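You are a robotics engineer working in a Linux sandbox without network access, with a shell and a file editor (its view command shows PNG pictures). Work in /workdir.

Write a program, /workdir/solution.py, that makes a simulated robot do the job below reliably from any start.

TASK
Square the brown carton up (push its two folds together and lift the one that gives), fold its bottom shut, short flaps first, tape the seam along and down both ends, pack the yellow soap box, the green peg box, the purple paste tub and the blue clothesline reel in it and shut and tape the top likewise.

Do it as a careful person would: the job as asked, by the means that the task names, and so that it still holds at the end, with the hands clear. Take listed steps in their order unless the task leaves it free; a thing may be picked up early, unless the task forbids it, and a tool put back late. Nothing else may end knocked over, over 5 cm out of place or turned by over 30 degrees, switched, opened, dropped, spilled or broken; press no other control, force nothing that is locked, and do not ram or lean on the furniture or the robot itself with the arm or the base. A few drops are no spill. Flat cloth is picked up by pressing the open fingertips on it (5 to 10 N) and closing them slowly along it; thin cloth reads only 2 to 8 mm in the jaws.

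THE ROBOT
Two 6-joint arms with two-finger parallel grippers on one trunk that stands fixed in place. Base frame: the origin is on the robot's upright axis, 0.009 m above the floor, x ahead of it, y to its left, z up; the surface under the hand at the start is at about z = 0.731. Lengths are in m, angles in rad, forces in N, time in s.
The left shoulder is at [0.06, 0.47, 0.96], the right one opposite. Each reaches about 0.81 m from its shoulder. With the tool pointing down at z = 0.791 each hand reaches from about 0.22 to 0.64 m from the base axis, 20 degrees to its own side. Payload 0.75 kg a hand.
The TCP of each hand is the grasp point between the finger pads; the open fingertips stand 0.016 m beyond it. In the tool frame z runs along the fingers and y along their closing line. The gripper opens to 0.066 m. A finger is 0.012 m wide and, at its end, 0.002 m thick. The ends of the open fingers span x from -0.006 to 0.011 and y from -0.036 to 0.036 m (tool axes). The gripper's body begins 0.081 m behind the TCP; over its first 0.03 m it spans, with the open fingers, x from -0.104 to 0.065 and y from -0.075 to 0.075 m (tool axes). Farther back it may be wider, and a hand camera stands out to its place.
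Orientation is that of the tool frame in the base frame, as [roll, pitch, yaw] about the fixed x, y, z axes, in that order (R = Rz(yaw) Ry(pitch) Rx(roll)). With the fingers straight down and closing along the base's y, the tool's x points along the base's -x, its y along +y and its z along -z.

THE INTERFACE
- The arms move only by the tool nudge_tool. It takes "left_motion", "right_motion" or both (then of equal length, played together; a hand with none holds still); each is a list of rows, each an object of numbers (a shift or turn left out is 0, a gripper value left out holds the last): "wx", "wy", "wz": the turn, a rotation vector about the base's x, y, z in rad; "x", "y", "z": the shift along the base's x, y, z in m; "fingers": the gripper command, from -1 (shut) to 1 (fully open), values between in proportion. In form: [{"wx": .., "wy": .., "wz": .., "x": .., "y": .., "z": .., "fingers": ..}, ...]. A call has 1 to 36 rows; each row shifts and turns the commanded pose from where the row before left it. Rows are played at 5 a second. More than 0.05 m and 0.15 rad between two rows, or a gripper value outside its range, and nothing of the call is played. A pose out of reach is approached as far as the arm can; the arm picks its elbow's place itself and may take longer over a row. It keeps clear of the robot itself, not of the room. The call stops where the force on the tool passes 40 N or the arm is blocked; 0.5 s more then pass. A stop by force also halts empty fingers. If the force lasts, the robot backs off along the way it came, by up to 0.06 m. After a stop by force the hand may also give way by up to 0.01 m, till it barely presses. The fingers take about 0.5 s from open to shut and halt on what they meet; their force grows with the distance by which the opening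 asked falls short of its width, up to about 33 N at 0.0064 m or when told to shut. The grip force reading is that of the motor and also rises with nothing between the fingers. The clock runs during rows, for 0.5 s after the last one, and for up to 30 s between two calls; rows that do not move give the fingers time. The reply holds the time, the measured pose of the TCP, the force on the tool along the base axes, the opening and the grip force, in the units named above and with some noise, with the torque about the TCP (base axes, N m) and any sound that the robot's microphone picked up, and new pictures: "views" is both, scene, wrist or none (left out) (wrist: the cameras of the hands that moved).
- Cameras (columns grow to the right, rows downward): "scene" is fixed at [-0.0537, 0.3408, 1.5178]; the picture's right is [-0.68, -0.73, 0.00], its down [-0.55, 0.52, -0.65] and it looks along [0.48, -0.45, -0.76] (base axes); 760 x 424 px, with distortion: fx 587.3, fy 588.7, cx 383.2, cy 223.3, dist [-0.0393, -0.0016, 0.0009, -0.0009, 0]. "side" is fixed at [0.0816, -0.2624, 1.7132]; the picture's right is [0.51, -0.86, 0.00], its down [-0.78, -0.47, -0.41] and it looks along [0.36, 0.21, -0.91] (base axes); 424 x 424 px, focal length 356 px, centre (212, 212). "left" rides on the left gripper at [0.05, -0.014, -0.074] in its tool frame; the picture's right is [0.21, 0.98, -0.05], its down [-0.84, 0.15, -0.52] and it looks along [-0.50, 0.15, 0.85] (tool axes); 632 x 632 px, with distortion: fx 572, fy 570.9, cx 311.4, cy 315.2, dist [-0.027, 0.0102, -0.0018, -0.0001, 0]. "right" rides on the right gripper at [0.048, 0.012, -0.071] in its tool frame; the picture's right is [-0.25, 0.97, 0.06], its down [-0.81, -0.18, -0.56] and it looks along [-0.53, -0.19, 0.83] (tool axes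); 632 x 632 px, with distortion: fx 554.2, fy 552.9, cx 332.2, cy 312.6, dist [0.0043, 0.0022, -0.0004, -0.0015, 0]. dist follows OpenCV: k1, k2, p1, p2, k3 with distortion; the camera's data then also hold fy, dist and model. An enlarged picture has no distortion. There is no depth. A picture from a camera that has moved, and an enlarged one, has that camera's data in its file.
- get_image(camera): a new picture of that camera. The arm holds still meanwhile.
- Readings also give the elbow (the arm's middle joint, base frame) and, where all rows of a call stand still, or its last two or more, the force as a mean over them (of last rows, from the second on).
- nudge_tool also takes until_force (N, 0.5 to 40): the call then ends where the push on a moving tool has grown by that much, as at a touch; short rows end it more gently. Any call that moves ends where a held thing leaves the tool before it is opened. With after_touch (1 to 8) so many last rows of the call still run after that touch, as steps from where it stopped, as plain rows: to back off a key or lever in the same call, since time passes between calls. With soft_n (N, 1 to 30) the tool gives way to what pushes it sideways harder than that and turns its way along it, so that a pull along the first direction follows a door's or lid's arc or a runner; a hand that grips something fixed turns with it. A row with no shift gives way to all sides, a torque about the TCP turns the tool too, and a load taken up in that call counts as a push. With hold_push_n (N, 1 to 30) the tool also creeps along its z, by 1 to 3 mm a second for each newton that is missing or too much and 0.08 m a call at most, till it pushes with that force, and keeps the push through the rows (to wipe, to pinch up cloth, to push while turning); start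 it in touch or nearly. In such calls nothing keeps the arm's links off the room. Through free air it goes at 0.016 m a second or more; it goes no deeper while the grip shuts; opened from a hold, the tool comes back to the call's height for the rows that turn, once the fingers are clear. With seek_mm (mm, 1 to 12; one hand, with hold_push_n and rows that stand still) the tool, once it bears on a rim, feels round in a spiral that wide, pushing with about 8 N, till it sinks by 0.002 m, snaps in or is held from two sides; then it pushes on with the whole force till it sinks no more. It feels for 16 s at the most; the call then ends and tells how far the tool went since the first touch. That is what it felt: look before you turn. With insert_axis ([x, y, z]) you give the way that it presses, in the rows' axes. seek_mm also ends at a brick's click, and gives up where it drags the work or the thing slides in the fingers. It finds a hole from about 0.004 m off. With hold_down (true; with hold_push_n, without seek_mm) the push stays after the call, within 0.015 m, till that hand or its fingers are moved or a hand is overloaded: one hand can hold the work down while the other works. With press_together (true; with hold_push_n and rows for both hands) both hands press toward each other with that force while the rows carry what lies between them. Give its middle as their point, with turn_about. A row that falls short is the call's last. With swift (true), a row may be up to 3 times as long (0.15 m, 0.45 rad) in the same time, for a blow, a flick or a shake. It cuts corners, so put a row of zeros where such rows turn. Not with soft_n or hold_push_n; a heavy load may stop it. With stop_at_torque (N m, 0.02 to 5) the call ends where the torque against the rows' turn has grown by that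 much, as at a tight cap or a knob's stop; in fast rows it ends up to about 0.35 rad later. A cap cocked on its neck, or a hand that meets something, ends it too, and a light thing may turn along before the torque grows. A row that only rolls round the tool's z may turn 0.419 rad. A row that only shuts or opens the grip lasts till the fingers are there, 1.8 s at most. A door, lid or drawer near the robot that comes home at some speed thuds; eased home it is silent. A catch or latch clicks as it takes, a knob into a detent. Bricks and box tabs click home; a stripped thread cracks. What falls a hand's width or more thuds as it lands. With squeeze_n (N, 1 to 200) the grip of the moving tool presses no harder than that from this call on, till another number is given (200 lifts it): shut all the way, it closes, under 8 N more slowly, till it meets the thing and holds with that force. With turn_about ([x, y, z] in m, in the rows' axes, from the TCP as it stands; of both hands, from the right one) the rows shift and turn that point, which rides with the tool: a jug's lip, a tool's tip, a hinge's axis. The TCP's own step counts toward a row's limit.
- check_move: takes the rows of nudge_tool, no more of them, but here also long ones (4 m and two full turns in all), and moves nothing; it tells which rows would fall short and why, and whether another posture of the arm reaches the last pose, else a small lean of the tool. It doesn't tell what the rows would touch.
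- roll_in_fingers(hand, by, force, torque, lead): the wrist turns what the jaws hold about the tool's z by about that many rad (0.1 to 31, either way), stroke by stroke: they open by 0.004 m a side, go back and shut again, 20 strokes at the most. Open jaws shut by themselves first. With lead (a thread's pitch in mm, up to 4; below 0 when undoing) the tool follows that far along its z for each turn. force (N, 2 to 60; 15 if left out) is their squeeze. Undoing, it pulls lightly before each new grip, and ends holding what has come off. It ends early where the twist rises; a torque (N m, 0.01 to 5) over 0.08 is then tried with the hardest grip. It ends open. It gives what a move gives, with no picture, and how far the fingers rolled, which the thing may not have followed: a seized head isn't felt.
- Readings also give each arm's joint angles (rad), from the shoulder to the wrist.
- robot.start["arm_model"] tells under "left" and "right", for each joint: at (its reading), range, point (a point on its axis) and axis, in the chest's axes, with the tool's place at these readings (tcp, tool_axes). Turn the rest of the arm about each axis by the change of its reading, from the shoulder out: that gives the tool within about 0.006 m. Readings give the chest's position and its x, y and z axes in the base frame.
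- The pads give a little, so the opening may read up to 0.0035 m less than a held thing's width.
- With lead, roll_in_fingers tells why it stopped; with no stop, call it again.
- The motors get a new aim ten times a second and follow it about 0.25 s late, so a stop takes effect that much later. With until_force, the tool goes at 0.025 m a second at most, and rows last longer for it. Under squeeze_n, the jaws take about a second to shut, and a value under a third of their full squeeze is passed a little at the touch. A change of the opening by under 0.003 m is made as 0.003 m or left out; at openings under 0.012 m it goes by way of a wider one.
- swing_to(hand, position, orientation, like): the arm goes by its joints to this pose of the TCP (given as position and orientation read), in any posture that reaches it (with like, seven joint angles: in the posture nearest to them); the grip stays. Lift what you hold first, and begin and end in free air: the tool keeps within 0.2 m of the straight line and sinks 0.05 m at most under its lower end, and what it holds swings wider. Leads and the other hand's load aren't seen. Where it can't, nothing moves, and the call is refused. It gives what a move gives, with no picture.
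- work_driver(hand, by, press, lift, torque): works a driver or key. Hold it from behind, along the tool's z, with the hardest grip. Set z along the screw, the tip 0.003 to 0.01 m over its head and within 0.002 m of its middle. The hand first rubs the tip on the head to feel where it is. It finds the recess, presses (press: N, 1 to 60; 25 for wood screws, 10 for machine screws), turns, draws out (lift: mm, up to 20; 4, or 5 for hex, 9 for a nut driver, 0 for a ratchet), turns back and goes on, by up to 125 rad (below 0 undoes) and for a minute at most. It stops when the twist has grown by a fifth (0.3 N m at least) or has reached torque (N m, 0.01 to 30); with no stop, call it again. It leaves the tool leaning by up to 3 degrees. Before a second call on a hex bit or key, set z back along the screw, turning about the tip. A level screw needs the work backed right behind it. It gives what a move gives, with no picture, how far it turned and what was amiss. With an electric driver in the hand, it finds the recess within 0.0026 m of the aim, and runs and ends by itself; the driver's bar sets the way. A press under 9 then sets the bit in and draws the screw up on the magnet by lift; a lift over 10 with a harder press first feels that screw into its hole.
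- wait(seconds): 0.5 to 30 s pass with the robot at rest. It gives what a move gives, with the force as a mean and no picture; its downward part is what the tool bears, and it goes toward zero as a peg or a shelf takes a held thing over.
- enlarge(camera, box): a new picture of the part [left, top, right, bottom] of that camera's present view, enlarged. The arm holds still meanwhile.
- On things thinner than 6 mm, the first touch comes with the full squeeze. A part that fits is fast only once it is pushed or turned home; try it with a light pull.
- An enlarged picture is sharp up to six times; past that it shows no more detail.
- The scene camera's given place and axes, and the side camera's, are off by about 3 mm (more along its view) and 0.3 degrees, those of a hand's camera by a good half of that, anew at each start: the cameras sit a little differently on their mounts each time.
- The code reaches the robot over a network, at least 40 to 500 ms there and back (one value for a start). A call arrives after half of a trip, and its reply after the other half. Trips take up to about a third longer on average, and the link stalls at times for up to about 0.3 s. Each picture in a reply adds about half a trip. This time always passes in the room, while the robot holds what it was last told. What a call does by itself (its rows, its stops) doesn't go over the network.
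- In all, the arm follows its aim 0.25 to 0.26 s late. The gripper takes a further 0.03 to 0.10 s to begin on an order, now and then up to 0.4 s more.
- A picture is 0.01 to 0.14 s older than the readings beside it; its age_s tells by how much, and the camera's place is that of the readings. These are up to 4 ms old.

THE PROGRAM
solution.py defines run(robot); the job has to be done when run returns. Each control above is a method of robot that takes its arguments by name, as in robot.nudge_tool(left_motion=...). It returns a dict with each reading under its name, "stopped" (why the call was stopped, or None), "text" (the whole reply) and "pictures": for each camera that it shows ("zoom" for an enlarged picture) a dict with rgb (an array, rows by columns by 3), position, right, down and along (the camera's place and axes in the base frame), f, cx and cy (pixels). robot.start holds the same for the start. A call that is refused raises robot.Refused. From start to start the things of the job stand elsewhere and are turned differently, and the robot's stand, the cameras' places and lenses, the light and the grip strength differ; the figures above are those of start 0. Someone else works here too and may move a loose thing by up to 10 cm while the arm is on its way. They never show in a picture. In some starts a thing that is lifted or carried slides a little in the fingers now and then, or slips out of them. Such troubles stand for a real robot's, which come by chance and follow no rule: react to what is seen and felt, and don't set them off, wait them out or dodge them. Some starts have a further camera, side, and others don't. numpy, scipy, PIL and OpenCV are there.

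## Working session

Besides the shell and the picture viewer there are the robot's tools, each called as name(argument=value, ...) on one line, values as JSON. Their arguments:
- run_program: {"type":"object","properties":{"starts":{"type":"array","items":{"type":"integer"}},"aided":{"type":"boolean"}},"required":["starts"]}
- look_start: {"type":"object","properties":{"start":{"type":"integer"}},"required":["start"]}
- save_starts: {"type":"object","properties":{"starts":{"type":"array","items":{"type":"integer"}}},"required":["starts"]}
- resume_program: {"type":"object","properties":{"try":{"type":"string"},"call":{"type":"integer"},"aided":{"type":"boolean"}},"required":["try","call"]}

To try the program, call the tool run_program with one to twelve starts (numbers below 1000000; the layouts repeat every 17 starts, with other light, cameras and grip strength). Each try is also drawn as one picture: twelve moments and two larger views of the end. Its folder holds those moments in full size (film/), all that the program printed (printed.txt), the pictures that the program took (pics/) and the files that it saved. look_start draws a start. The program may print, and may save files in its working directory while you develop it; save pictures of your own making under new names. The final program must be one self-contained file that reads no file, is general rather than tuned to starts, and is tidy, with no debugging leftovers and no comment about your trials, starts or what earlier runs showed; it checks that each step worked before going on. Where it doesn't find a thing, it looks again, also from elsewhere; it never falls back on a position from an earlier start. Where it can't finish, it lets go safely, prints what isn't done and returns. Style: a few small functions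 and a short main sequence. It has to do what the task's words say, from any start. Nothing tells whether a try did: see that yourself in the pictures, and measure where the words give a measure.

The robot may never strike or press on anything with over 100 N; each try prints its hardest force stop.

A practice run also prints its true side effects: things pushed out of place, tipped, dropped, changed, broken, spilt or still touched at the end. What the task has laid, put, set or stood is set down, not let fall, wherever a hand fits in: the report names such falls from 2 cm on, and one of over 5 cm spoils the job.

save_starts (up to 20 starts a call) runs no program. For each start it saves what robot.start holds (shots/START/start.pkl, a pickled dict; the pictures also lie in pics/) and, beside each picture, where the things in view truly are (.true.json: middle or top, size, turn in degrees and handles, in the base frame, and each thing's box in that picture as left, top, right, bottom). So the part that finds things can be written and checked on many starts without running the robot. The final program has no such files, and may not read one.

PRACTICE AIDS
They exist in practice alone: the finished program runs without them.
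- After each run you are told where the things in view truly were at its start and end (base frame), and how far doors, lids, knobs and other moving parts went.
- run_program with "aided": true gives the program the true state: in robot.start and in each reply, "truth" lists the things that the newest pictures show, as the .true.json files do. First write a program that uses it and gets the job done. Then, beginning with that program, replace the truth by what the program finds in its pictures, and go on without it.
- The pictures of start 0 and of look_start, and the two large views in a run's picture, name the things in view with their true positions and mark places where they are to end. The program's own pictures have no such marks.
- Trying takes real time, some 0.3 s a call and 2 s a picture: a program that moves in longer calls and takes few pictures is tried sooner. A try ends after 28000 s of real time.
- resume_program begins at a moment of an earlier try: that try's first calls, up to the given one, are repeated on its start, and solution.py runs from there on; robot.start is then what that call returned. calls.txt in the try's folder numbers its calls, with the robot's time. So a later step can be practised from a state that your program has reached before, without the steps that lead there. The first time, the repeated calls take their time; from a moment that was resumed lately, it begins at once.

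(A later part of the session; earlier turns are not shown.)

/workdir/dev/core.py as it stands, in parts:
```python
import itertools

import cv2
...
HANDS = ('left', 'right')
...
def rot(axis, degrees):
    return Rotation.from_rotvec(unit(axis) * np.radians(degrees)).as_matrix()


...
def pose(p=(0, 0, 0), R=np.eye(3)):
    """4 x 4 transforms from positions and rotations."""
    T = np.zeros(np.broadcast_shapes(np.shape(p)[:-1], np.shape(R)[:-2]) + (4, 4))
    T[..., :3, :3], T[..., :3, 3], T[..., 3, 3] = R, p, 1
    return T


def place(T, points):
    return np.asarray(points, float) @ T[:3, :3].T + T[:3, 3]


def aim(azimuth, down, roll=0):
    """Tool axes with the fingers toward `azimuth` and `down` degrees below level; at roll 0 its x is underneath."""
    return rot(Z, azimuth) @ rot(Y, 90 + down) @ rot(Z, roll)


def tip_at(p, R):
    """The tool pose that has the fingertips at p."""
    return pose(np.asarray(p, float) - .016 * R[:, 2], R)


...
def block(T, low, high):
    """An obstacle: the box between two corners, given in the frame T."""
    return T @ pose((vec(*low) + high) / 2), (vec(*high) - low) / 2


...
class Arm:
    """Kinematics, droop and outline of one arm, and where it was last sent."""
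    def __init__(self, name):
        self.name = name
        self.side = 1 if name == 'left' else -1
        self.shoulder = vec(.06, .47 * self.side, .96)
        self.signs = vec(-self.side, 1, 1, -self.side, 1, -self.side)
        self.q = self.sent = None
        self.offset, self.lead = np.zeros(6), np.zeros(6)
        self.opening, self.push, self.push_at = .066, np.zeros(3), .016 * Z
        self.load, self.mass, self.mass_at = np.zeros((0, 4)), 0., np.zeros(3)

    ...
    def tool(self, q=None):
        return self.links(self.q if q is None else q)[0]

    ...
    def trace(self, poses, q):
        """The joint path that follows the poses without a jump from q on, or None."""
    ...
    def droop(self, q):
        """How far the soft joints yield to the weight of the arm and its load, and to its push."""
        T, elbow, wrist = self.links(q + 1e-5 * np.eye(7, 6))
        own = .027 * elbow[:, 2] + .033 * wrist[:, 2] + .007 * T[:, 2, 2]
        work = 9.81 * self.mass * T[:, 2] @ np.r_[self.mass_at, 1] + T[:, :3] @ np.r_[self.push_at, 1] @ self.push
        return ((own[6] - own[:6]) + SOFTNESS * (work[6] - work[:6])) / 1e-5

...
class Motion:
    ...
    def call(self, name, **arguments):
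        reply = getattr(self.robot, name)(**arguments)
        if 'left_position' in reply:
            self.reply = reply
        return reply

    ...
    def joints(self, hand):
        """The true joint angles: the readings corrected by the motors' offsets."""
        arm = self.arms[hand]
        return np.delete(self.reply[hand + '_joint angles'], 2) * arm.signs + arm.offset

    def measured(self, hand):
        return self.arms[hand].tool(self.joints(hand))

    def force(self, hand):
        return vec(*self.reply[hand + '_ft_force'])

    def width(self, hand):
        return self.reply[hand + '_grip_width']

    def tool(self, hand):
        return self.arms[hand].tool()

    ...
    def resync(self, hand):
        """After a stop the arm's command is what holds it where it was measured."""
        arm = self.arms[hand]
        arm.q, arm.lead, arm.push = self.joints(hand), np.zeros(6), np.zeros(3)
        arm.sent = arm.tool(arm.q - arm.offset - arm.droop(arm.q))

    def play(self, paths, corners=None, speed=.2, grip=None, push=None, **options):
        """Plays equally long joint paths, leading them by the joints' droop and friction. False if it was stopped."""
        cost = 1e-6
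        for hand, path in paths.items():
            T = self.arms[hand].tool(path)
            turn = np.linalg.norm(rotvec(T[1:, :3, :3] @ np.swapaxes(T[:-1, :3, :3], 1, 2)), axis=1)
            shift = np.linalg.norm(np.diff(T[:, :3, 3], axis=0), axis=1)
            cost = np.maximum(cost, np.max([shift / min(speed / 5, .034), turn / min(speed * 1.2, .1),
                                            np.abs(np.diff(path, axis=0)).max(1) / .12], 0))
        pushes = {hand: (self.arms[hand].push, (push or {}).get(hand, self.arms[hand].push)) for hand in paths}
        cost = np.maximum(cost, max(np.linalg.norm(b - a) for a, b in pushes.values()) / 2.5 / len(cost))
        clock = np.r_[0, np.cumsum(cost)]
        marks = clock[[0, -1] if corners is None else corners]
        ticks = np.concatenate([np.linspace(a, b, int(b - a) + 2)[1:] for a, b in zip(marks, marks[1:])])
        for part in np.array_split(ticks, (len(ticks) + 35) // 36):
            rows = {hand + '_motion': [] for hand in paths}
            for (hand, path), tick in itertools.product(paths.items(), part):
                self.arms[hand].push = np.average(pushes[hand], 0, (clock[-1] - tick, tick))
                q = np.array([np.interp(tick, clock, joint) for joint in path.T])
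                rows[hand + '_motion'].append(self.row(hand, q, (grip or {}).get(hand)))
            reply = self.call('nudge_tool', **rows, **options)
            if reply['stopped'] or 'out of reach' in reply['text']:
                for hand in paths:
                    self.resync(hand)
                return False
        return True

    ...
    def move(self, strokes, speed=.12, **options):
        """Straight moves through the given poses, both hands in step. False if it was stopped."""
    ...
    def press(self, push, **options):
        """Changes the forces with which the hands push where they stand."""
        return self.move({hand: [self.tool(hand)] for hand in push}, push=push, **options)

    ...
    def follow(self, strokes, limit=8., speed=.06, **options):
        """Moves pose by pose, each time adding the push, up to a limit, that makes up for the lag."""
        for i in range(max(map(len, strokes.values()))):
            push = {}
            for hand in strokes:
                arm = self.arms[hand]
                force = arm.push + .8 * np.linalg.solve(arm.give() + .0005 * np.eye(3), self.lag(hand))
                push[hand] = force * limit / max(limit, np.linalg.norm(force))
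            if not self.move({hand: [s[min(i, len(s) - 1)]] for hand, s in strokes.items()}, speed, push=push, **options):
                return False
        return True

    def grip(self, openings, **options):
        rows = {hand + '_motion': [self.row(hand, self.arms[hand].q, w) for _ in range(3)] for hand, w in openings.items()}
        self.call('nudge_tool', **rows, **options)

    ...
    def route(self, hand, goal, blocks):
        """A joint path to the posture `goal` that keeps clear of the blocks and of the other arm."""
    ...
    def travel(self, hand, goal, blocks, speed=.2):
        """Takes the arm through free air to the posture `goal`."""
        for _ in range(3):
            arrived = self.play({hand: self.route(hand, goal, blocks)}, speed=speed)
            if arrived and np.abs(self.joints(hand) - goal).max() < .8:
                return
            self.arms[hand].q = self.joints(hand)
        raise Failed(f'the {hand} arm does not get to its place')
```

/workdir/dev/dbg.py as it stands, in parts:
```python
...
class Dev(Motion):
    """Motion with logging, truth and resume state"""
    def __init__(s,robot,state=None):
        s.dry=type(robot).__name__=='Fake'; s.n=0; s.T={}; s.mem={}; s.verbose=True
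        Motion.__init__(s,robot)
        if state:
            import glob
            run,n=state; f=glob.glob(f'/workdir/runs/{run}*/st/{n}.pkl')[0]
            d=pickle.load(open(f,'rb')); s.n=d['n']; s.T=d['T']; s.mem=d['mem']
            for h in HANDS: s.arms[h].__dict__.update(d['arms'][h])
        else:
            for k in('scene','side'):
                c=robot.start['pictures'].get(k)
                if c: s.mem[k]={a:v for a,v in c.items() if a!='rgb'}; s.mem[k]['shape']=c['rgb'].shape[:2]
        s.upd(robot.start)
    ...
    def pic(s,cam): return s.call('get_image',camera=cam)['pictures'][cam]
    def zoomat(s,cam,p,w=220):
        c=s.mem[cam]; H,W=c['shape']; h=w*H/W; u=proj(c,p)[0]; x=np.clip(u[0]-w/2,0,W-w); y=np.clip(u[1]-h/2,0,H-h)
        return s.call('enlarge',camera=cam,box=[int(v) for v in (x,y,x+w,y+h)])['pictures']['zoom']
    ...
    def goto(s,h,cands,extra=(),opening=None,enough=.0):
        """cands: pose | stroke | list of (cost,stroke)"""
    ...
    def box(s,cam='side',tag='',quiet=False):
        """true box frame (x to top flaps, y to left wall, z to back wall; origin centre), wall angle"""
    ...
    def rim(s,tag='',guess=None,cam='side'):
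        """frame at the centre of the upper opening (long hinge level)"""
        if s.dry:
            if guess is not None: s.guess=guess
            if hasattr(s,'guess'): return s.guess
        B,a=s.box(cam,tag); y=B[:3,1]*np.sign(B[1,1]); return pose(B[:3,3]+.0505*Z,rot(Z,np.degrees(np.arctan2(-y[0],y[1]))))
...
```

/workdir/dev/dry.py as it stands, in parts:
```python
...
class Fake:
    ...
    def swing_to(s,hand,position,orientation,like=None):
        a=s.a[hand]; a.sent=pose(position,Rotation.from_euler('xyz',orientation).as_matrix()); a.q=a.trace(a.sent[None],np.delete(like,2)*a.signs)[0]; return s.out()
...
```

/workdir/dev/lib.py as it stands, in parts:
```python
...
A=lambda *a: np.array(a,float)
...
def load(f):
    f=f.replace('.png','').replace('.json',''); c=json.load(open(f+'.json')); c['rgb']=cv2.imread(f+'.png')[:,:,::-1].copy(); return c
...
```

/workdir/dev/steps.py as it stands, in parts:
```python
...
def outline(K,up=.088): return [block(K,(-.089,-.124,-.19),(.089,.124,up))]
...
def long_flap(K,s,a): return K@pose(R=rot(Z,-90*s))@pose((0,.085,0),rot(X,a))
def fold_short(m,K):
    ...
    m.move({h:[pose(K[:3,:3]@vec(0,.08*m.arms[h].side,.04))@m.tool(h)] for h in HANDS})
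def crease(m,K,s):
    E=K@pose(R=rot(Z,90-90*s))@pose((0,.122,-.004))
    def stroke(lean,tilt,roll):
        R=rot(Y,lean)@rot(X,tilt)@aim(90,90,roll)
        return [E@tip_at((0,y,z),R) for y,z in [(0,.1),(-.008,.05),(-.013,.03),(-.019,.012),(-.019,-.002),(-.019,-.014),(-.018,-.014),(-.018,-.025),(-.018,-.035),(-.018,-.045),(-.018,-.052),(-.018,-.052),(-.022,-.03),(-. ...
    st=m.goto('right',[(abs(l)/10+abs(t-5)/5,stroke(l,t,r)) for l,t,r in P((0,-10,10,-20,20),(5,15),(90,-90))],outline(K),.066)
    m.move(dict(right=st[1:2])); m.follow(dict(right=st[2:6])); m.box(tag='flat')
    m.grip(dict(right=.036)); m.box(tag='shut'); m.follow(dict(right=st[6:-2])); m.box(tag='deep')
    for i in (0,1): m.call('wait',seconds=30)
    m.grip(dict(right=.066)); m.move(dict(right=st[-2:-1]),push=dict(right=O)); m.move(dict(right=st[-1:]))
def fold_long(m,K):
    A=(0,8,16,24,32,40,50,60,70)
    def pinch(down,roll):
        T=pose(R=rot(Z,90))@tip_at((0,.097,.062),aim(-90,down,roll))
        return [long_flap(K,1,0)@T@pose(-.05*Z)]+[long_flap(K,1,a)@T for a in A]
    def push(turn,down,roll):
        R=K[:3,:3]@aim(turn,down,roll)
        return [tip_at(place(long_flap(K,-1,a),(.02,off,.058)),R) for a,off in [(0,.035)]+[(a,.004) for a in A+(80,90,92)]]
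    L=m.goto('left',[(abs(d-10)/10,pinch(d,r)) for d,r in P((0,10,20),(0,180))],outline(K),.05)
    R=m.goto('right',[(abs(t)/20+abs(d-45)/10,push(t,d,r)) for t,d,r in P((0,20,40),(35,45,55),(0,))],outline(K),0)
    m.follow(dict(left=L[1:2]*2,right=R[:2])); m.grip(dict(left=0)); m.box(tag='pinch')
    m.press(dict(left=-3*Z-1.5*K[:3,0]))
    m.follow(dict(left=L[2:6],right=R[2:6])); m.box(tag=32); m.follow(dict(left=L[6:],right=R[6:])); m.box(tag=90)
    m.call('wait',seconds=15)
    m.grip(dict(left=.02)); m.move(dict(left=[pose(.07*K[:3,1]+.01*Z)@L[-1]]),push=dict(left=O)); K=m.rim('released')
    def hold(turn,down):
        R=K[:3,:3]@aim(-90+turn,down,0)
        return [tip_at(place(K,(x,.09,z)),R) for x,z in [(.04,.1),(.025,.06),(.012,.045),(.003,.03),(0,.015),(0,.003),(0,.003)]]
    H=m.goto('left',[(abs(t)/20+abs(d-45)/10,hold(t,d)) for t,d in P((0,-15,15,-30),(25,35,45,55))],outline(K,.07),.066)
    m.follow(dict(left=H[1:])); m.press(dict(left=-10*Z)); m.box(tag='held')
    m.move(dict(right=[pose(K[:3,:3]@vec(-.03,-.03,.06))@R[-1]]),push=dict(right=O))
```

View /workdir/pics/a.png

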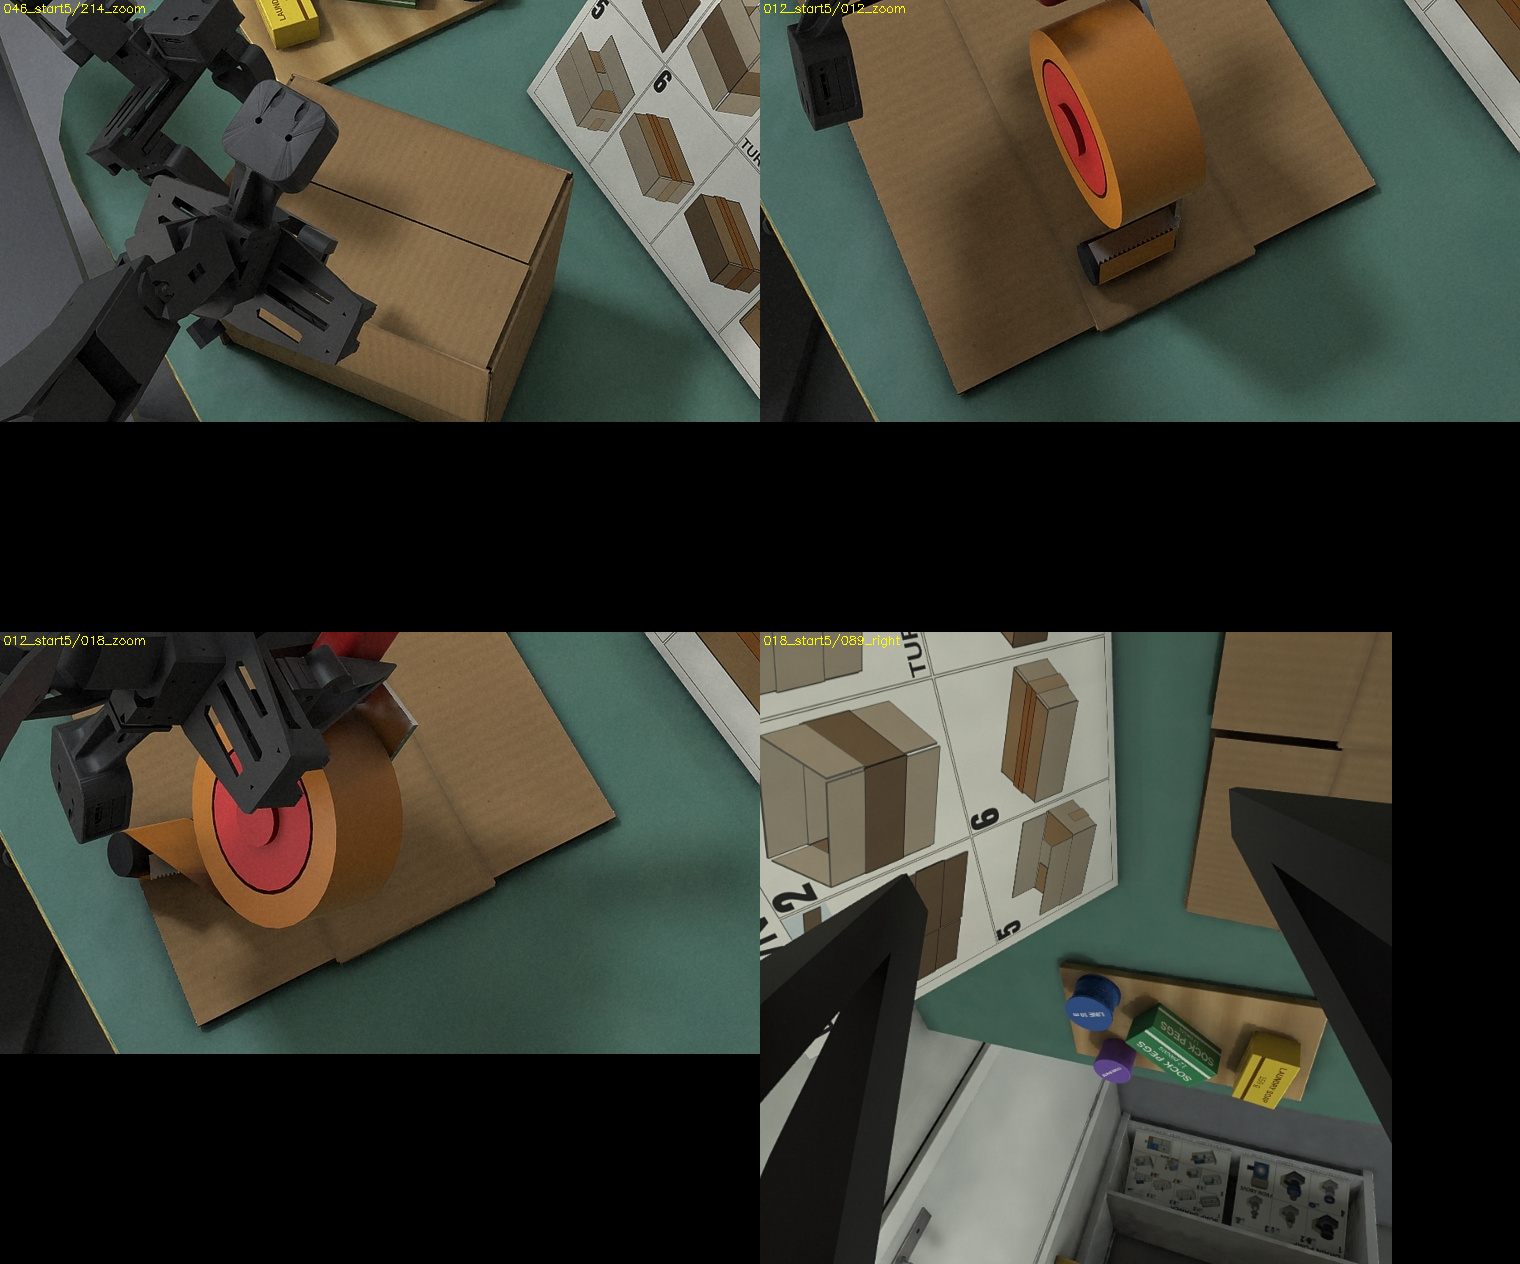

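```bash
cd /workdir && cat >> dev/steps.py <<'E'
ROLLER=vec(.2345,-.0335,-.001)
GUN_BALLS=np.array([[x,0,0,.018] for x in (-.05,-.02,.01)]+[[.125+.03*np.cos(a),.025+.03*np.sin(a),0,.034] for a in np.arange(6)*np.pi/3]+[[.19,-.015,0,.03],[.228,-.025,0,.03]])
def gun_frame(m,cam='side'):
    if cam: m.pic(cam)
    t=m.T['red tape gun']; return pose(t['handles'][0],rot(Z,t['yaw']))
def gun_block(G): return [block(G,(-.06,-.015,-.03),(.07,.015,.015)),block(G,(.07,-.047,-.03),(.25,.082,.03))]
def carry_gun(m,held):
    a=m.arms['right']; m.mem['held']=held; Hi=np.linalg.inv(held)
    a.mass,a.mass_at,a.push_at=.4,place(Hi,(.12,.015,0)),place(Hi,ROLLER); a.load=np.c_[place(Hi,GUN_BALLS[:,:3]),GUN_BALLS[:,3]]
def take_gun(m,K):
    G=m.mem['gun']=gun_frame(m); R=rot(Y,-18)@aim(0,90)
    st=m.goto('right',[G@pose(p,R) for p in [(.04,0,.09),(.04,0,-.006),(.066,0,-.006),(.055,0,.15)]],outline(K,.005)+gun_block(G),.045)
    m.follow(dict(right=st[1:2]*2),4); m.grip(dict(right=.031)); m.move(dict(right=st[2:3]),.025); m.grip(dict(right=0))
    G2=gun_frame(m); H=np.linalg.inv(G2)@m.measured('right'); print('rel',H[:3,3],m.width('right'))
    carry_gun(m,pose((.055,0,-.008),rot(Y,-24)@aim(0,90)))
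    m.move(dict(right=st[3:]),.08,push=dict(right=O))
def gun_at(m,K,y,z,e,x=0):
    R=rot(X,e)@np.array([-Y,Z,-X]).T
    return K@pose((x,y,z),R)@pose(-ROLLER)@m.mem['held']
def roller(m,K):
    t=m.T['red tape gun']; Ki=np.linalg.inv(K); G=Ki@m.measured('right')@np.linalg.inv(m.mem['held'])
    print('      roller',(place(G,ROLLER)*1e3).round(),'handle err',((place(Ki,t['handles'][0])-G[:3,3])*1e3).round(),'centre in gun',(place(np.linalg.inv(G)@Ki,t['centre'])*1e3).round(),t['n']==m.n,'w',m.width('right'),'F',(Ki[:3,:3]@m.force('right')).round())
E
cat > solution.py <<'E'
import sys; sys.path.insert(0,'/workdir/dev')
from steps import *
def run(robot):
    m=Dev(robot,('046',178))
    K=m.rim('free',guess=pose((.4,-.152,.9285),rot(Z,39)))
    G=gun_frame(m,None); print(m.T['red tape gun'],place(np.linalg.inv(G),m.T['red tape gun']['centre']))
    take_gun(m,K); N=lambda y,z: dict(right=K[:3,:3]@vec(0,y,z))
    def see(tag,zoom=True):
        K2=m.rim(tag); roller(m,K2)
        if zoom: m.zoomat('scene',place(K,(0,-.05,0)),260); m.zoomat('side',place(K,(0,-.05,0)),170)
    g=lambda *a: gun_at(m,K,*a)
    m.goto('right',[g(-.175,-.05,95),g(-.1345,-.05,95),g(-.122,.0145,85),g(.03,.0145,80)],outline(K,.005)); see('pre',False)
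    m.follow(dict(right=[g(-.15,-.05,95),g(-.138,-.05,95)]),3); see('near',False); b=m.arms['right'].push.copy()
    N=lambda y,z: dict(right=b+K[:3,:3]@vec(0,y,z))
    m.move(dict(right=[g(-.1345,-.05,95)]),.03,push=N(2.5,0)); see('wall',False)
    m.move(dict(right=[g(-.1345,-.005,95)]),.03); see('up')
    m.move(dict(right=[g(-.122-.0125*np.cos(t),.002+.0125*np.sin(t),95-t*6) for t in (0,.5,1,1.57)]),.03,push=N(0,-7)); see('corner',False)
    m.move(dict(right=[g(.03,.0145,80)]),.04); see('top')
E
dev/d 5 046 178
```

```text
   goto right cand [0] cost 3.05 [-0.04  0.03  2.3  -0.08  0.5   0.2 ] [-0.05 -0.06  2.16 -0.06  0.73  0.16]
[[ 0.08  0.05  1.93  1.43  0.58  1.54]
 [ 0.18 -0.01  2.01  1.48  0.49  1.53]
 [ 0.35 -0.16  1.93  0.87  0.35  2.08]
 [ 0.94 -0.18  1.95 -0.94  0.38 -2.29]]
  File "/workdir/dev/dry.py", line 37, in <module>
    runpy.run_path('/workdir/solution.py')['run'](Fake(int(sys.argv[1]),sys.argv[2:] or None))
  File "/workdir/solution.py", line 12, in run
    m.goto('right',[g(-.175,-.05,95),g(-.1345,-.05,95),g(-.122,.0145,85),g(.03,.0145,80)],outline(K,.005)); see('pre',False)
  File "/workdir/dev/dbg.py", line 70, in goto
    raise Failed('unreachable '+h)
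core.Failed: unreachable right
```

```bash
cd /workdir && python3 - <<'E'
s=open('solution.py').read()
s=s.replace("g(-.122,.0145,85),g(.03,.0145,80)]","g(-.122,.0145,85),g(-.07,.0145,60),g(0,.0145,60)]").replace("[g(.03,.0145,80)]","[g(-.07,.0145,60),g(0,.0145,60)]")
open('solution.py','w').write(s)
E
dev/d 5 046 178
```

```text
   goto right cand [0] cost 3.05 [-0.04  0.03  2.3  -0.08  0.5   0.2 ] [-0.05 -0.06  2.16 -0.06  0.73  0.16]
[[ 0.08  0.05  1.93  1.43  0.58  1.54]
 [ 0.18 -0.01  2.01  1.48  0.49  1.53]
 [ 0.35 -0.16  1.93  0.87  0.35  2.08]
 [ 0.9  -0.17  2.02 -1.29  0.43 -2.27]
 [ 1.12 -0.1   1.94 -1.32  0.63 -2.17]]
  File "/workdir/dev/dry.py", line 37, in <module>
    runpy.run_path('/workdir/solution.py')['run'](Fake(int(sys.argv[1]),sys.argv[2:] or None))
  File "/workdir/solution.py", line 12, in run
    m.goto('right',[g(-.175,-.05,95),g(-.1345,-.05,95),g(-.122,.0145,85),g(-.07,.0145,60),g(0,.0145,60)],outline(K,.005)); see('pre',False)
  File "/workdir/dev/dbg.py", line 70, in goto
    raise Failed('unreachable '+h)
core.Failed: unreachable right
```

```bash
cd /workdir
python3 - <<'E'
s=open('dev/steps.py').read()
a=s.index("def crease"); b=s.index("def fold_long")
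s=s[:a]+'''def crease(m,K,s):
    def stroke(lean,tilt):
        R=rot(Y,-lean)@rot(X,s*tilt)@aim(90,90,90)
        return [K@tip_at((.024,s*(.122+y),z-.004),R) for y,z in [(0,.1),(-.008,.05),(-.013,.03),(-.019,.012),(-.019,-.002),(-.02,-.014),(-.02,-.023),(-.019,-.03),(-.016,-.033),(-.013,-.036),(-.013,-.038),(-.013,-.038),(-.022,-.025),(-.022,.1)]]
    st=m.goto('right',[(abs(t-5)/5,stroke(25,t)) for t in (5,15,-5)],outline(K),.066)
    m.move(dict(right=st[1:2])); m.follow(dict(right=st[2:6]))
    m.grip(dict(right=.044)); m.follow(dict(right=st[6:9])); m.grip(dict(right=.026)); m.follow(dict(right=st[9:-2])); m.box(tag='deep')
    for i in (0,1): m.call('wait',seconds=30)
    m.grip(dict(right=.066)); m.move(dict(right=st[-2:-1]),push=dict(right=O)); m.move(dict(right=st[-1:]))
'''+s[b:]
s+='''def set_up(m,x,y,yaw):
    zt=m.mem['C'][2,3]; G=pose((-.0505,0,.087))@pose((-.068,0,0),aim(25,0,-90))
    Bt=lambda yaw,th,up: pose((x,y,zt+.1355+up),rot(Z,yaw)@rot(Y,th))
    m.move(dict(right=[Bt(yaw*d,87,.022)@G for d in (.5,1)]),.1); B2=Bt(yaw,86,.004); m.move(dict(right=[B2@G]),.05)
    for i in range(3):
        B,a=m.box(quiet=True); B2=B2@pose((90.5-a)*.003*Y); m.move(dict(right=[B2@G]),.03)
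    B2=pose(B2[:3,3]-.004*Z,Bt(yaw,90,0)[:3,:3]); m.move(dict(right=[B2@G]),.03)
    m.grip(dict(right=.05)); m.move(dict(right=[pose(.045*Z)@B2@pose((-.1185,0,.087),rot(Y,-25)@aim(25,0,-90))]),.1)
def close_up(m,K):
    fold_short(m,K); m.move(dict(left=[pose((-.03,.12,0))@m.tool('left')]))
    for s in (-1,1): crease(m,m.rim('rest'),s)
    fold_long(m,m.rim('rest'))
'''
open('dev/steps.py','w').write(s)
s=open('solution.py').read()
a=s.index("    m=Dev"); b=s.index("    G=gun_frame")
s=s[:a]+'''    m=Dev(robot,('031',51)); m.move(dict(left=[pose((-.1,.15,.03))@m.tool('left')])); set_up(m,.40,-.15,16)
    close_up(m,m.rim('free',guess=pose((.39,-.145,.9295),rot(Z,16)))); K=m.rim('closed')
'''+s[b:]
s=s.replace(",95",",88")
open('solution.py','w').write(s)
E
dev/d 5 031 51
```

```text
   goto left cand [3] cost 0.26 [-0.89  0.17  1.88 -1.44  0.36  0.06] [-0.98  0.44  1.24 -0.28  0.8  -1.13]
   goto right cand [0] cost 0.05 [ 0.    0.31  1.67  1.02  1.6  -0.49] [ 0.27  0.19  1.62  0.71  1.39 -0.16]
   goto right cand [0] cost 0.05 [ 0.61  0.01  1.69 -0.25  1.07  0.44] [ 0.67  0.03  1.66 -0.28  1.09  0.5 ]
   goto right cand [0] cost 0.03 [ 1.04  0.39  1.16 -0.25  1.22  0.78] [ 1.01  0.34  1.25 -0.23  1.18  0.76]
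   goto left cand [2] cost 0.08 [-0.67  0.36  1.87  1.03 -0.74 -0.76] [-0.93  0.52  1.91  0.27 -0.81  1.05]
   goto right cand [1] cost 0.05 [ 1.34 -0.18  2.19 -0.89  0.92  1.55] [ 1.09  0.08  2.09 -1.03  0.64  1.57]
   goto left cand [2] cost 0.09 [-0.89  0.43  1.23 -0.4   0.78  0.59] [-0.97  0.46  1.51 -0.52  0.47  0.71]
   goto right cand [0] cost 3.06 [-0.04  0.03  2.3  -0.08  0.5   0.2 ] [-0.05 -0.06  2.16 -0.06  0.73  0.16]
   goto right cand [0] cost 4.06 [ 0.37 -0.33  2.32  1.6  -0.1   1.54] [ 1.23  0.15  1.63  1.87 -1.13  1.07]
```

resume_program(try="031_start5", call=51, aided=true)

```text
start 5: the program crashed; ended at 502 s after 129 calls; force stops 0; side effects: parcel back bottom is still touched; parcel front bottom is still touched; parcel gun is still touched; picture: runs/047_start5/film.png
truly, at the start (base frame, m): brown carton middle [0.429, -0.085, 0.744], turned -92.0 degrees; yellow soap box middle [0.455, 0.213, 0.772], turned 85.0 degrees; brown carton inside top [0.385, -0.084, 0.831], turned -92.0 degrees; green peg box middle [0.558, 0.206, 0.774], turned -37.0 degrees; purple paste tub middle [0.629, 0.265, 0.774], turned 51.0 degrees; blue clothesline reel middle [0.656, 0.163, 0.774], turned 21.0 degrees; goods board middle [0.553, 0.207, 0.749], turned -85.0 degrees; brown carton left bottom flap middle [0.341, -0.047, 0.751], turned to 0.0 degrees (shut 90.0, open 0.0); brown carton front bottom flap middle [0.336, -0.082, 0.744], turned to 0.0 degrees (shut 90.0, open 0.0); brown carton back bottom flap middle [0.329, -0.252, 0.754], turned to 0.0 degrees (shut 90.0, open 0.0); brown carton left wall middle [0.431, -0.05, 0.751], turned to 2.0 degrees (shut 90.0, open 0.0); brown carton right bottom flap middle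 [0.332, -0.287, 0.747], turned to -0.0 degrees (shut 90.0, open 0.0); brown carton back wall middle [0.423, -0.255, 0.754], turned to 178.0 degrees (shut 90.0, open 0.0); brown carton left top flap middle [0.52, -0.054, 0.751], turned to 0.0 degrees (shut 90.0, open 0.0); brown carton front top flap middle [0.523, -0.089, 0.744], turned to 0.0 degrees (shut 90.0, open 0.0); brown carton back top flap middle [0.517, -0.259, 0.754], turned to 0.0 degrees (shut 90.0, open 0.0)
truly, at the end (base frame, m): brown carton middle [0.329, -0.174, 0.878], turned -60.0 degrees; yellow soap box middle [0.455, 0.213, 0.772], turned 85.0 degrees; brown carton inside top [0.404, -0.131, 0.923], turned -60.0 degrees; green peg box middle [0.558, 0.206, 0.774], turned -37.0 degrees; purple paste tub middle [0.629, 0.265, 0.774], turned 51.0 degrees; blue clothesline reel middle [0.656, 0.163, 0.774], turned 21.0 degrees; brown carton left bottom flap middle [0.365, -0.059, 0.922], turned to 94.8 degrees (shut 90.0, open 0.0); red tape gun middle [0.455, -0.486, 0.932], turned -10.0 degrees; brown carton left wall middle [0.342, -0.022, 0.879], turned to 92.1 degrees (shut 90.0, open 0.0); brown carton back bottom flap middle [0.439, -0.104, 0.929], turned to 90.4 degrees (shut 90.0, open 0.0); brown carton front bottom flap middle [0.367, -0.152, 0.929], turned to 90.4 degrees (shut 90.0, open 0.0); brown carton back wall middle [0.477, -0.082, 0.879], turned to 87.9 degrees (shut 90.0, open 0.0); brown carton left top flap middle [0.343, -0.022, 0.789], turned to -0.0 degrees (shut 90.0, open 0.0); brown carton right bottom flap middle [0.441, -0.197, 0.922], turned to 94.3 degrees (shut 90.0, open 0.0); brown carton front top flap middle [0.334, -0.171, 0.785], turned to 7.0 degrees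 (shut 90.0, open 0.0); brown carton back top flap middle [0.476, -0.082, 0.785], turned to 0.9 degrees (shut 90.0, open 0.0)
truly, parts that move: brown carton left bottom flap turns from 90 (shut) to 0 (open) degrees: 0 at the start, 0 to 155 on the way, 94.8 at the end; brown carton front bottom flap turns from 90 (shut) to 0 (open) degrees: 0 at the start, 0 to 90.4 on the way, 90.4 at the end; brown carton back bottom flap turns from 90 (shut) to 0 (open) degrees: 0 at the start, -2.7 to 90.4 on the way, 90.4 at the end; brown carton left wall turns from 90 (shut) to 0 (open) degrees: 2 at the start, 2 to 92.1 on the way, 92.1 at the end; brown carton right bottom flap turns from 90 (shut) to 0 (open) degrees: -0 at the start, -0 to 154.6 on the way, 94.3 at the end; brown carton back wall turns from 90 (shut) to 0 (open) degrees: 178 at the start, 87.9 to 178 on the way, 87.9 at the end; brown carton left top flap turns from 90 (shut) to 0 (open) degrees: 0 at the start, 0 to 0 on the way, -0 at the end; brown carton front top flap turns from 90 (shut) to 0 (open) degrees: 0 at the start, -0.7 to 10.2 on the way, 7 at the end
94 -139  879] yaw16 tilt0 B: f0 b0 l61 r95 T: f1 b0 r-0 | l[  8 293 120] P[0 0 0] r[ 24 -95 104] P[0 0 0]
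   [122] TXT stopped in row 2 (right hand): the held thing left the tool; the commanded pose is now the measured one ['stopped in row 2 (right hand): the held thing left the tool; the commanded pose is now the measured one']
   126 deep a 87.8 [ 397 -143  879] yaw17 tilt0 B: f0 b0 l155 r94 T: f1 b1 l-0 | l[ 10 297 120] P[0 0 0] r[ 23 113 -41] P[ 2  3 -6]
   132 rest a 87.7 [ 397 -132  879] yaw17 tilt0 B: f0 b0 l95 r94 T: f1 b1 l-0 | l[  7 286 119] P[0 0 0] r[ 26  96 110] P[0 0 0]
   140 pinch a 87.7 [ 395 -133  879] yaw17 tilt0 B: f0 b0 l95 r94 T: f1 b1 l-0 | l[89 95 63] P[-2  5 -1] r[-87  21  59] P[-2  0 -7]
   146 32 a 87.7 [ 416 -126  879] yaw24 tilt0 B: f12 b31 l95 r94 T: f0 b2 l-0 | l[57 94 53] P[-5  6 -2] r[-76  31  51] P[ 3 -1 -7]
   154 90 a 87.7 [ 417 -126  879] yaw27 tilt0 B: f87 b69 l95 r94 T: f5 b0 l-0 | l[32 94 23] P[-7  4 -1] r[-43  32  11] P[ 2 -1 -8]
   158 released a 92.1 [ 403 -127  879] yaw30 tilt0 B: f90 b40 l95 r94 T: f6 b2 l-0 | l[ 57 152  35] P[0 0 0] r[-25  20   9] P[ 2 -1 -8]
   168 held a 92.1 [ 403 -128  879] yaw30 tilt0 B: f90 b90 l95 r94 T: f7 b1 l-0 | l[-4 85 10] P[  0   0 -10] r[-24  20   9] P[ 2 -1 -8]
   170 closed a 92.1 [ 403 -128  879] yaw30 tilt0 B: f90 b90 l95 r94 T: f7 b1 l-0 | l[-4 85 10] P[  0   0 -10] r[-53  -5  77] P[0 0 0]
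{'name': 'red tape gun', 'centre': [0.462, -0.486, 0.771], 'size': [0.307, 0.125, 0.058], 'yaw': -10.0, 'tilt': 0, 'foot_top_z': [0.742, 0.8], 'handles': [[0.367, -0.486, 0.771]], 'n': 37} [0.0936 0.0165 0.    ]
rel [0.069  0.0048 0.0052] 0.0216
[[ 0.28 -0.11  2.1   1.55  0.21  1.46]
 [ 0.41 -0.13  2.13  1.65  0.09  1.42]
 [ 0.5  -0.2   1.97 -0.07  0.22  3.13]
 [ 1.02 -0.06  1.89 -1.32  0.69 -2.16]
 [ 1.18  0.06  1.74 -1.29  0.85 -2.14]]
Traceback (most recent call last):
  File "solution.py", line 12, in run
    m.goto('right',[g(-.175,-.05,88),g(-.1345,-.05,88),g(-.122,.0145,85),g(-.07,.0145,60),g(0,.0145,60)],outline(K,.005)); see('pre',False)
    ~~~~~~^^^^^^^^^^^^^^^^^^^^^^^^^^^^^^^^^^^^^^^^^^^^^^^^^^^^^^^^^^^^^^^^^^^^^^^^^^^^^^^^^^^^^^^^^^^^^^^^^^^^^^^^^^^^^^^
  File "/workdir/dev/dbg.py", line 70, in goto
    raise Failed('unreachable '+h)
core.Failed: unreachable right
```

```bash
cd /workdir && head -12 runs/047*/printed.txt | cut -c1-170; cat > dev/dq.py <<'E'
import sys,pickle,glob; sys.path.insert(0,'/workdir/dev')
from dbg import *
run,h=sys.argv[1:3]
for n in sys.argv[3:]:
    d=pickle.load(open(glob.glob(f'/workdir/runs/{run}*/st/{n}.pkl')[0],'rb')); r=d['reply']; A=Arm(h); A.__dict__.update(d['arms'][h])
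    q=np.delete(r[h+'_joint angles'],2)*A.signs; qs=A.trace(A.sent[None],q)[0]; p=A.push; A.push=np.zeros(3)
    print(n,'sent-meas',((A.sent[:3,3]-r[h+'_position'])*1e3).round(),'lag',((A.tool()[:3,3]-A.tool(q+A.offset)[:3,3])*1e3).round(),'dq',((qs+A.droop(q)-q)*1e3).round(0),p.round(0),r[h+'_ft_force'])
E
python3 dev/dq.py 047 right 95 97 103 104 105 110 113 115 121 122 123 130 131 135 136 137 138 139 169 173 175; python3 dev/dq.py 047 left 134 137 138 139
```

```text
   64 free a 90.3 [ 394 -136  879] yaw16 tilt0 | l[ 52 401  93] P[0 0 0] r[96  7 99] P[0 0 0]
   76 40 a 89.7 [ 394 -138  879] yaw16 tilt0 B: f0 b0 l38 r37 T: f1 l-0 r-0 | l[ 1 69 63] P[ 0 -3 -3] r[  2 -66  64] P[-1  4 -1]
   83 98 a 90.2 [ 391 -138  879] yaw15 tilt0 B: f0 b0 l103 r99 T: f2 l-0 r-0 | l[ 1 42  0] P[ 0 -2 -5] r[  2 -35   4] P[ 1  3 -2]
   89 rest a 89.7 [ 391 -138  879] yaw15 tilt0 B: f0 b0 l62 r59 T: f2 l-0 r-0 | l[  6 290 119] P[0 0 0] r[   3 -166  119] P[0 0 0]
   [101] TXT stopped in row 2 (right hand): the held thing left the tool; the commanded pose is now the measured one ['stopped in row 2 (right hand): the held thing left 
   105 deep a 88.1 [ 392 -135  879] yaw16 tilt0 B: f0 b0 l61 r154 T: f1 b0 r-0 | l[  7 288 119] P[0 0 0] r[  22 -111  -41] P[-2 -1 -2]
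   111 rest a 87.8 [ 394 -139  879] yaw16 tilt0 B: f0 b0 l61 r95 T: f1 b0 r-0 | l[  8 293 120] P[0 0 0] r[ 24 -95 104] P[0 0 0]
   [122] TXT stopped in row 2 (right hand): the held thing left the tool; the commanded pose is now the measured one ['stopped in row 2 (right hand): the held thing left 
   126 deep a 87.8 [ 397 -143  879] yaw17 tilt0 B: f0 b0 l155 r94 T: f1 b1 l-0 | l[ 10 297 120] P[0 0 0] r[ 23 113 -41] P[ 2  3 -6]
   132 rest a 87.7 [ 397 -132  879] yaw17 tilt0 B: f0 b0 l95 r94 T: f1 b1 l-0 | l[  7 286 119] P[0 0 0] r[ 26  96 110] P[0 0 0]
   140 pinch a 87.7 [ 395 -133  879] yaw17 tilt0 B: f0 b0 l95 r94 T: f1 b1 l-0 | l[89 95 63] P[-2  5 -1] r[-87  21  59] P[-2  0 -7]
   146 32 a 87.7 [ 416 -126  879] yaw24 tilt0 B: f12 b31 l95 r94 T: f0 b2 l-0 | l[57 94 53] P[-5  6 -2] r[-76  31  51] P[ 3 -1 -7]
95 sent-meas [-3.  3. -0.] lag [-2. -1. -3.] dq [ 9. 14. 20. -1. -6.  9.] [-0.  0. -1.] [1.2, -0.7, 6.8]
97 sent-meas [-3.  3. -0.] lag [-1.  0. -0.] dq [ 9. 15. 13.  8.  6.  2.] [-1.  0. -2.] [1.7, -0.4, 6.4]
103 sent-meas [-0. -4. -1.] lag [-1. -1. -2.] dq [-6. 14. 18. -5.  5.  7.] [-1. -1. -2.] [0.8, 1.4, 0.4]
104 sent-meas [-1. -5. -2.] lag [-1. -1. -1.] dq [-7. 15. 19. -4.  3.  5.] [-1. -1. -2.] [1.1, 2.1, 2.2]
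105 sent-meas [-1. -5. -2.] lag [-1. -1. -1.] dq [-7. 15. 19. -4.  3.  5.] [-1. -1. -2.] [1.1, 2.1, 2.2]
110 sent-meas [-2. -1. 11.] lag [-2. -4. -8.] dq [ 2. -6.  8.  1.  6.  1.] [0. 0. 0.] [0.0, -1.0, -2.5]
113 sent-meas [-0. -5. 10.] lag [-3. -4. -4.] dq [-4. -7. 30.  2. -4.  3.] [0. 0. 0.] [3.9, 7.0, 0.6]
115 sent-meas [ 0. -5.  5.] lag [-1. -2. -4.] dq [-4.  2. 27.  2.  4.  3.] [-3. -3. -0.] [4.1, 6.4, 2.3]
121 sent-meas [-3.  2. -4.] lag [0. 4. 3.] dq [ 6. 30.  9.  9.  6. -4.] [-1. -1. -6.] [-2.0, -4.6, 4.1]
122 sent-meas [-2.  1. -2.] lag [2. 3. 5.] dq [ 3. 26. 12.  5.  4. -2.] [-1. -1. -6.] [0.4, 0.5, 0.9]
123 sent-meas [-3.  6. -1.] lag [0. 4. 1.] dq [ 9. 33. -3.  8.  5. -0.] [-1. -0. -5.] [-2.9, -5.0, 0.2]
130 sent-meas [-0. -3.  4.] lag [ -3.  -3. -14.] dq [-3.  9. 20.  4.  3. -5.] [0. 0. 0.] [3.6, 6.3, -0.4]
131 sent-meas [-2. -5. 10.] lag [ -4.  -4. -14.] dq [-3. -7. 25.  6.  3. -3.] [0. 0. 0.] [-0.1, 0.6, -2.6]
135 sent-meas [-2. -6.  7.] lag [ -5.  -4. -18.] dq [-1. -5. 34.  3.  1.  1.] [0. 0. 0.] [3.0, 5.9, 1.0]
136 sent-meas [ -2.  -3. -12.] lag [ -3.  -4. -15.] dq [ 3. 27. 32.  0. -2. 20.] [0. 0. 0.] [0.2, 0.7, 2.3]
137 sent-meas [ -3.  -2. -12.] lag [-3.  0. -5.] dq [ 6. 30. 23. 15.  3. 11.] [-1. -1. -5.] [-0.2, 0.5, 1.9]
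138 sent-meas [ 0.  1. -5.] lag [ 0.  0. -1.] dq [ 2. 30.  5. 11.  4.  6.] [-2. -0. -7.] [-1.7, -4.5, -0.8]
139 sent-meas [ 0.  1. -5.] lag [ 0. -1. -1.] dq [ 2. 30.  8. 11.  6.  6.] [-2. -0. -7.] [-3.8, -4.2, -0.8]
169 sent-meas [-3. -4. -4.] lag [ -5.  -2. -14.] dq [ 5. 10. 24.  5. 14.  8.] [0. 0. 0.] [1.7, 4.6, 0.0]
173 sent-meas [ -3.  -3. -13.] lag [ -5.  -2. -15.] dq [ -6.  43.  23. -22. -22.  13.] [0. 0. 0.] [-0.2, 0.4, 1.5]
175 sent-meas [ -2.  -3. -11.] lag [ -2.  -1. -12.] dq [ -3.  55.  -0. -70.  -6.  60.] [ 1. -0. -4.] [0.7, 0.9, 0.9]
134 sent-meas [ 3.  2. 12.] lag [-2.  3. -6.] dq [10.  9.  7.  8. -8. -1.] [0. 0. 0.] [-4.5, 2.7, 0.5]
137 sent-meas [-1. -2. 13.] lag [-1.  2. -2.] dq [-4.  6.  8.  2. 11. -7.] [-2.  2. -1.] [-4.1, 4.6, 1.1]
138 sent-meas [-2. -1. 13.] lag [-2.  2. -2.] dq [-3.  7. 13.  3.  4. -5.] [-3.  4. -1.] [-4.0, 3.3, 0.9]
139 sent-meas [-2. -1. 14.] lag [-2.  2. -1.] dq [-1.  5. 14.  3. -1. -2.] [-3.  4. -1.] [-2.7, 2.6, 1.4]
```

```bash
cd /workdir
python3 - <<'E'
s=open('dev/core.py').read()
s=s.replace("self.q = self.sent = None\n","self.q = self.sent = self.sure = None\n")
s=s.replace("""        arm.sent = arm.tool(arm.q - arm.offset - arm.droop(arm.q))

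""","""        arm.sent, arm.sure = arm.tool(arm.q - arm.offset - arm.droop(arm.q)), False

    def anchor(self, hand):
        \"\"\"Sets the command of an arm in free air outright, as a stop leaves it unsure by some millimetres.\"\"\"
        arm = self.arms[hand]
        if not arm.sure:
            with contextlib.suppress(self.robot.Refused):
                reply = self.call('swing_to', hand=hand, position=arm.sent[:3, 3].tolist(),
                                  orientation=Rotation.from_matrix(arm.sent[:3, :3]).as_euler('xyz').tolist(),
                                  like=np.insert(arm.q * arm.signs, 2, 0).tolist())
                arm.sure = not reply['stopped']

""",1)
s=s.replace("import itertools\n","import contextlib\nimport itertools\n")
s=s.replace("""            arrived = self.play({hand: self.route(hand, goal, blocks)}, speed=speed)
            if arrived and np.abs(self.joints(hand) - goal).max() < .8:
                return
""","""            self.anchor(hand)
            arrived = self.play({hand: self.route(hand, goal, blocks)}, speed=speed)
            if arrived and np.abs(self.joints(hand) - goal).max() < .8:
                return self.anchor(hand)
""")
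s=s.replace("""        self.call('nudge_tool', **rows, **options)

    def choose""","""        if self.call('nudge_tool', **rows, **options)['stopped']:
            for hand in openings:
                self.arms[hand].sure = False

    def choose""")
s=s.replace(".0005 * np.eye(3)",".0012 * np.eye(3)").replace("arm.push + .8 * np.linalg.solve","arm.push + np.linalg.solve")
open('dev/core.py','w').write(s)
s=open('dev/dbg.py').read()
s=s.replace("for h in HANDS: s.arms[h].__dict__.update(d['arms'][h])","for h in HANDS: s.arms[h].__dict__.update(d['arms'][h]); s.arms[h].sure=False")
open('dev/dbg.py','w').write(s)
s=open('dev/steps.py').read()
a=s.index("def fold_long"); b=s.index("ROLLER=")
s=s[:a]+'''def fold_long(m,K):
    st={}
    for h in HANDS:
        s=m.arms[h].side
        def pinch(down,roll):
            T=pose(R=rot(Z,90))@tip_at((0,.097,.07),aim(-90,down,roll)); out=pose(-.05*Z)
            return [long_flap(K,s,0)@T@out]+[long_flap(K,s,a)@T for a in (0,10,20,30,40,50,60,70,78,80,50)]+[long_flap(K,s,50)@T@out]
        st[h]=m.goto(h,[(abs(d-10)/10,pinch(d,r)) for d,r in P((0,10,20),(0,180))],outline(K),.04)
    m.follow({h:st[h][1:2]*2 for h in HANDS},3); m.grip(dict(left=0,right=0)); m.box(tag='pinch')
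    m.press({h:m.arms[h].push-2*Z for h in HANDS})
    m.follow({h:st[h][2:6] for h in HANDS},4); m.box(tag=40); m.follow({h:st[h][6:-2] for h in HANDS},4); m.box(tag=80)
    for i in (0,1): m.call('wait',seconds=30)
    m.move({h:st[h][-2:-1] for h in HANDS},.06,push=dict(left=O,right=O)); m.grip(dict(left=.03,right=.03)); m.move({h:st[h][-1:] for h in HANDS})
def hold_seam(m,K):
    def hold(turn,down):
        R=K[:3,:3]@aim(-90+turn,down,0)
        return [tip_at(place(K,(0,.085,z)),R) for z in (.1,.07,.065,.045,.03,.015,.006)]
    H=m.goto('left',[(abs(t)/10+abs(d-40)/10,hold(t,d)) for t,d in P((0,-15,15,-30),(25,33,40,50))],outline(K,.07),.066)
    m.follow(dict(left=H[1:]),10); m.press(dict(left=-10*Z)); m.box(tag='held')
'''+s[b:]
open('dev/steps.py','w').write(s)
s=open('solution.py').read()
a=s.index("    m=Dev"); b=s.index("    def see")
s=s[:a]+'''    m=Dev(robot,('047',132))
    fold_long(m,m.rim('free',guess=pose((.397,-.132,.9295),rot(Z,17)))); K=m.rim('closed')
    hold_seam(m,K); take_gun(m,K); K=m.rim('gun')
'''+s[b:]
open('solution.py','w').write(s)
E
dev/d 5 047 132
```

```text
   goto left cand [2] cost 0.08 [-0.64  0.32  1.89  1.04 -0.74 -0.78] [-0.85  0.3   2.11  0.42 -0.77  0.6 ]
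   goto right cand [3] cost 0.07 [-0.08  0.24  2.02  1.19  1.74  0.81] [-0.01  0.55  1.67  1.2   1.84  1.73]
   goto left cand [2] cost 0.07 [-0.94  0.33  1.43 -0.47  0.59  0.62] [-0.94  0.43  1.6  -0.78  0.36  0.96]
   goto right cand [0] cost 3.08 [-0.04  0.03  2.3  -0.08  0.5   0.2 ] [-0.05 -0.06  2.16 -0.06  0.73  0.16]
   goto right cand [0] cost 3.92 [ 0.4  -0.28  2.28  1.55 -0.11  1.6 ] [ 1.22  0.18  1.58  1.88 -1.11  1.05]
```

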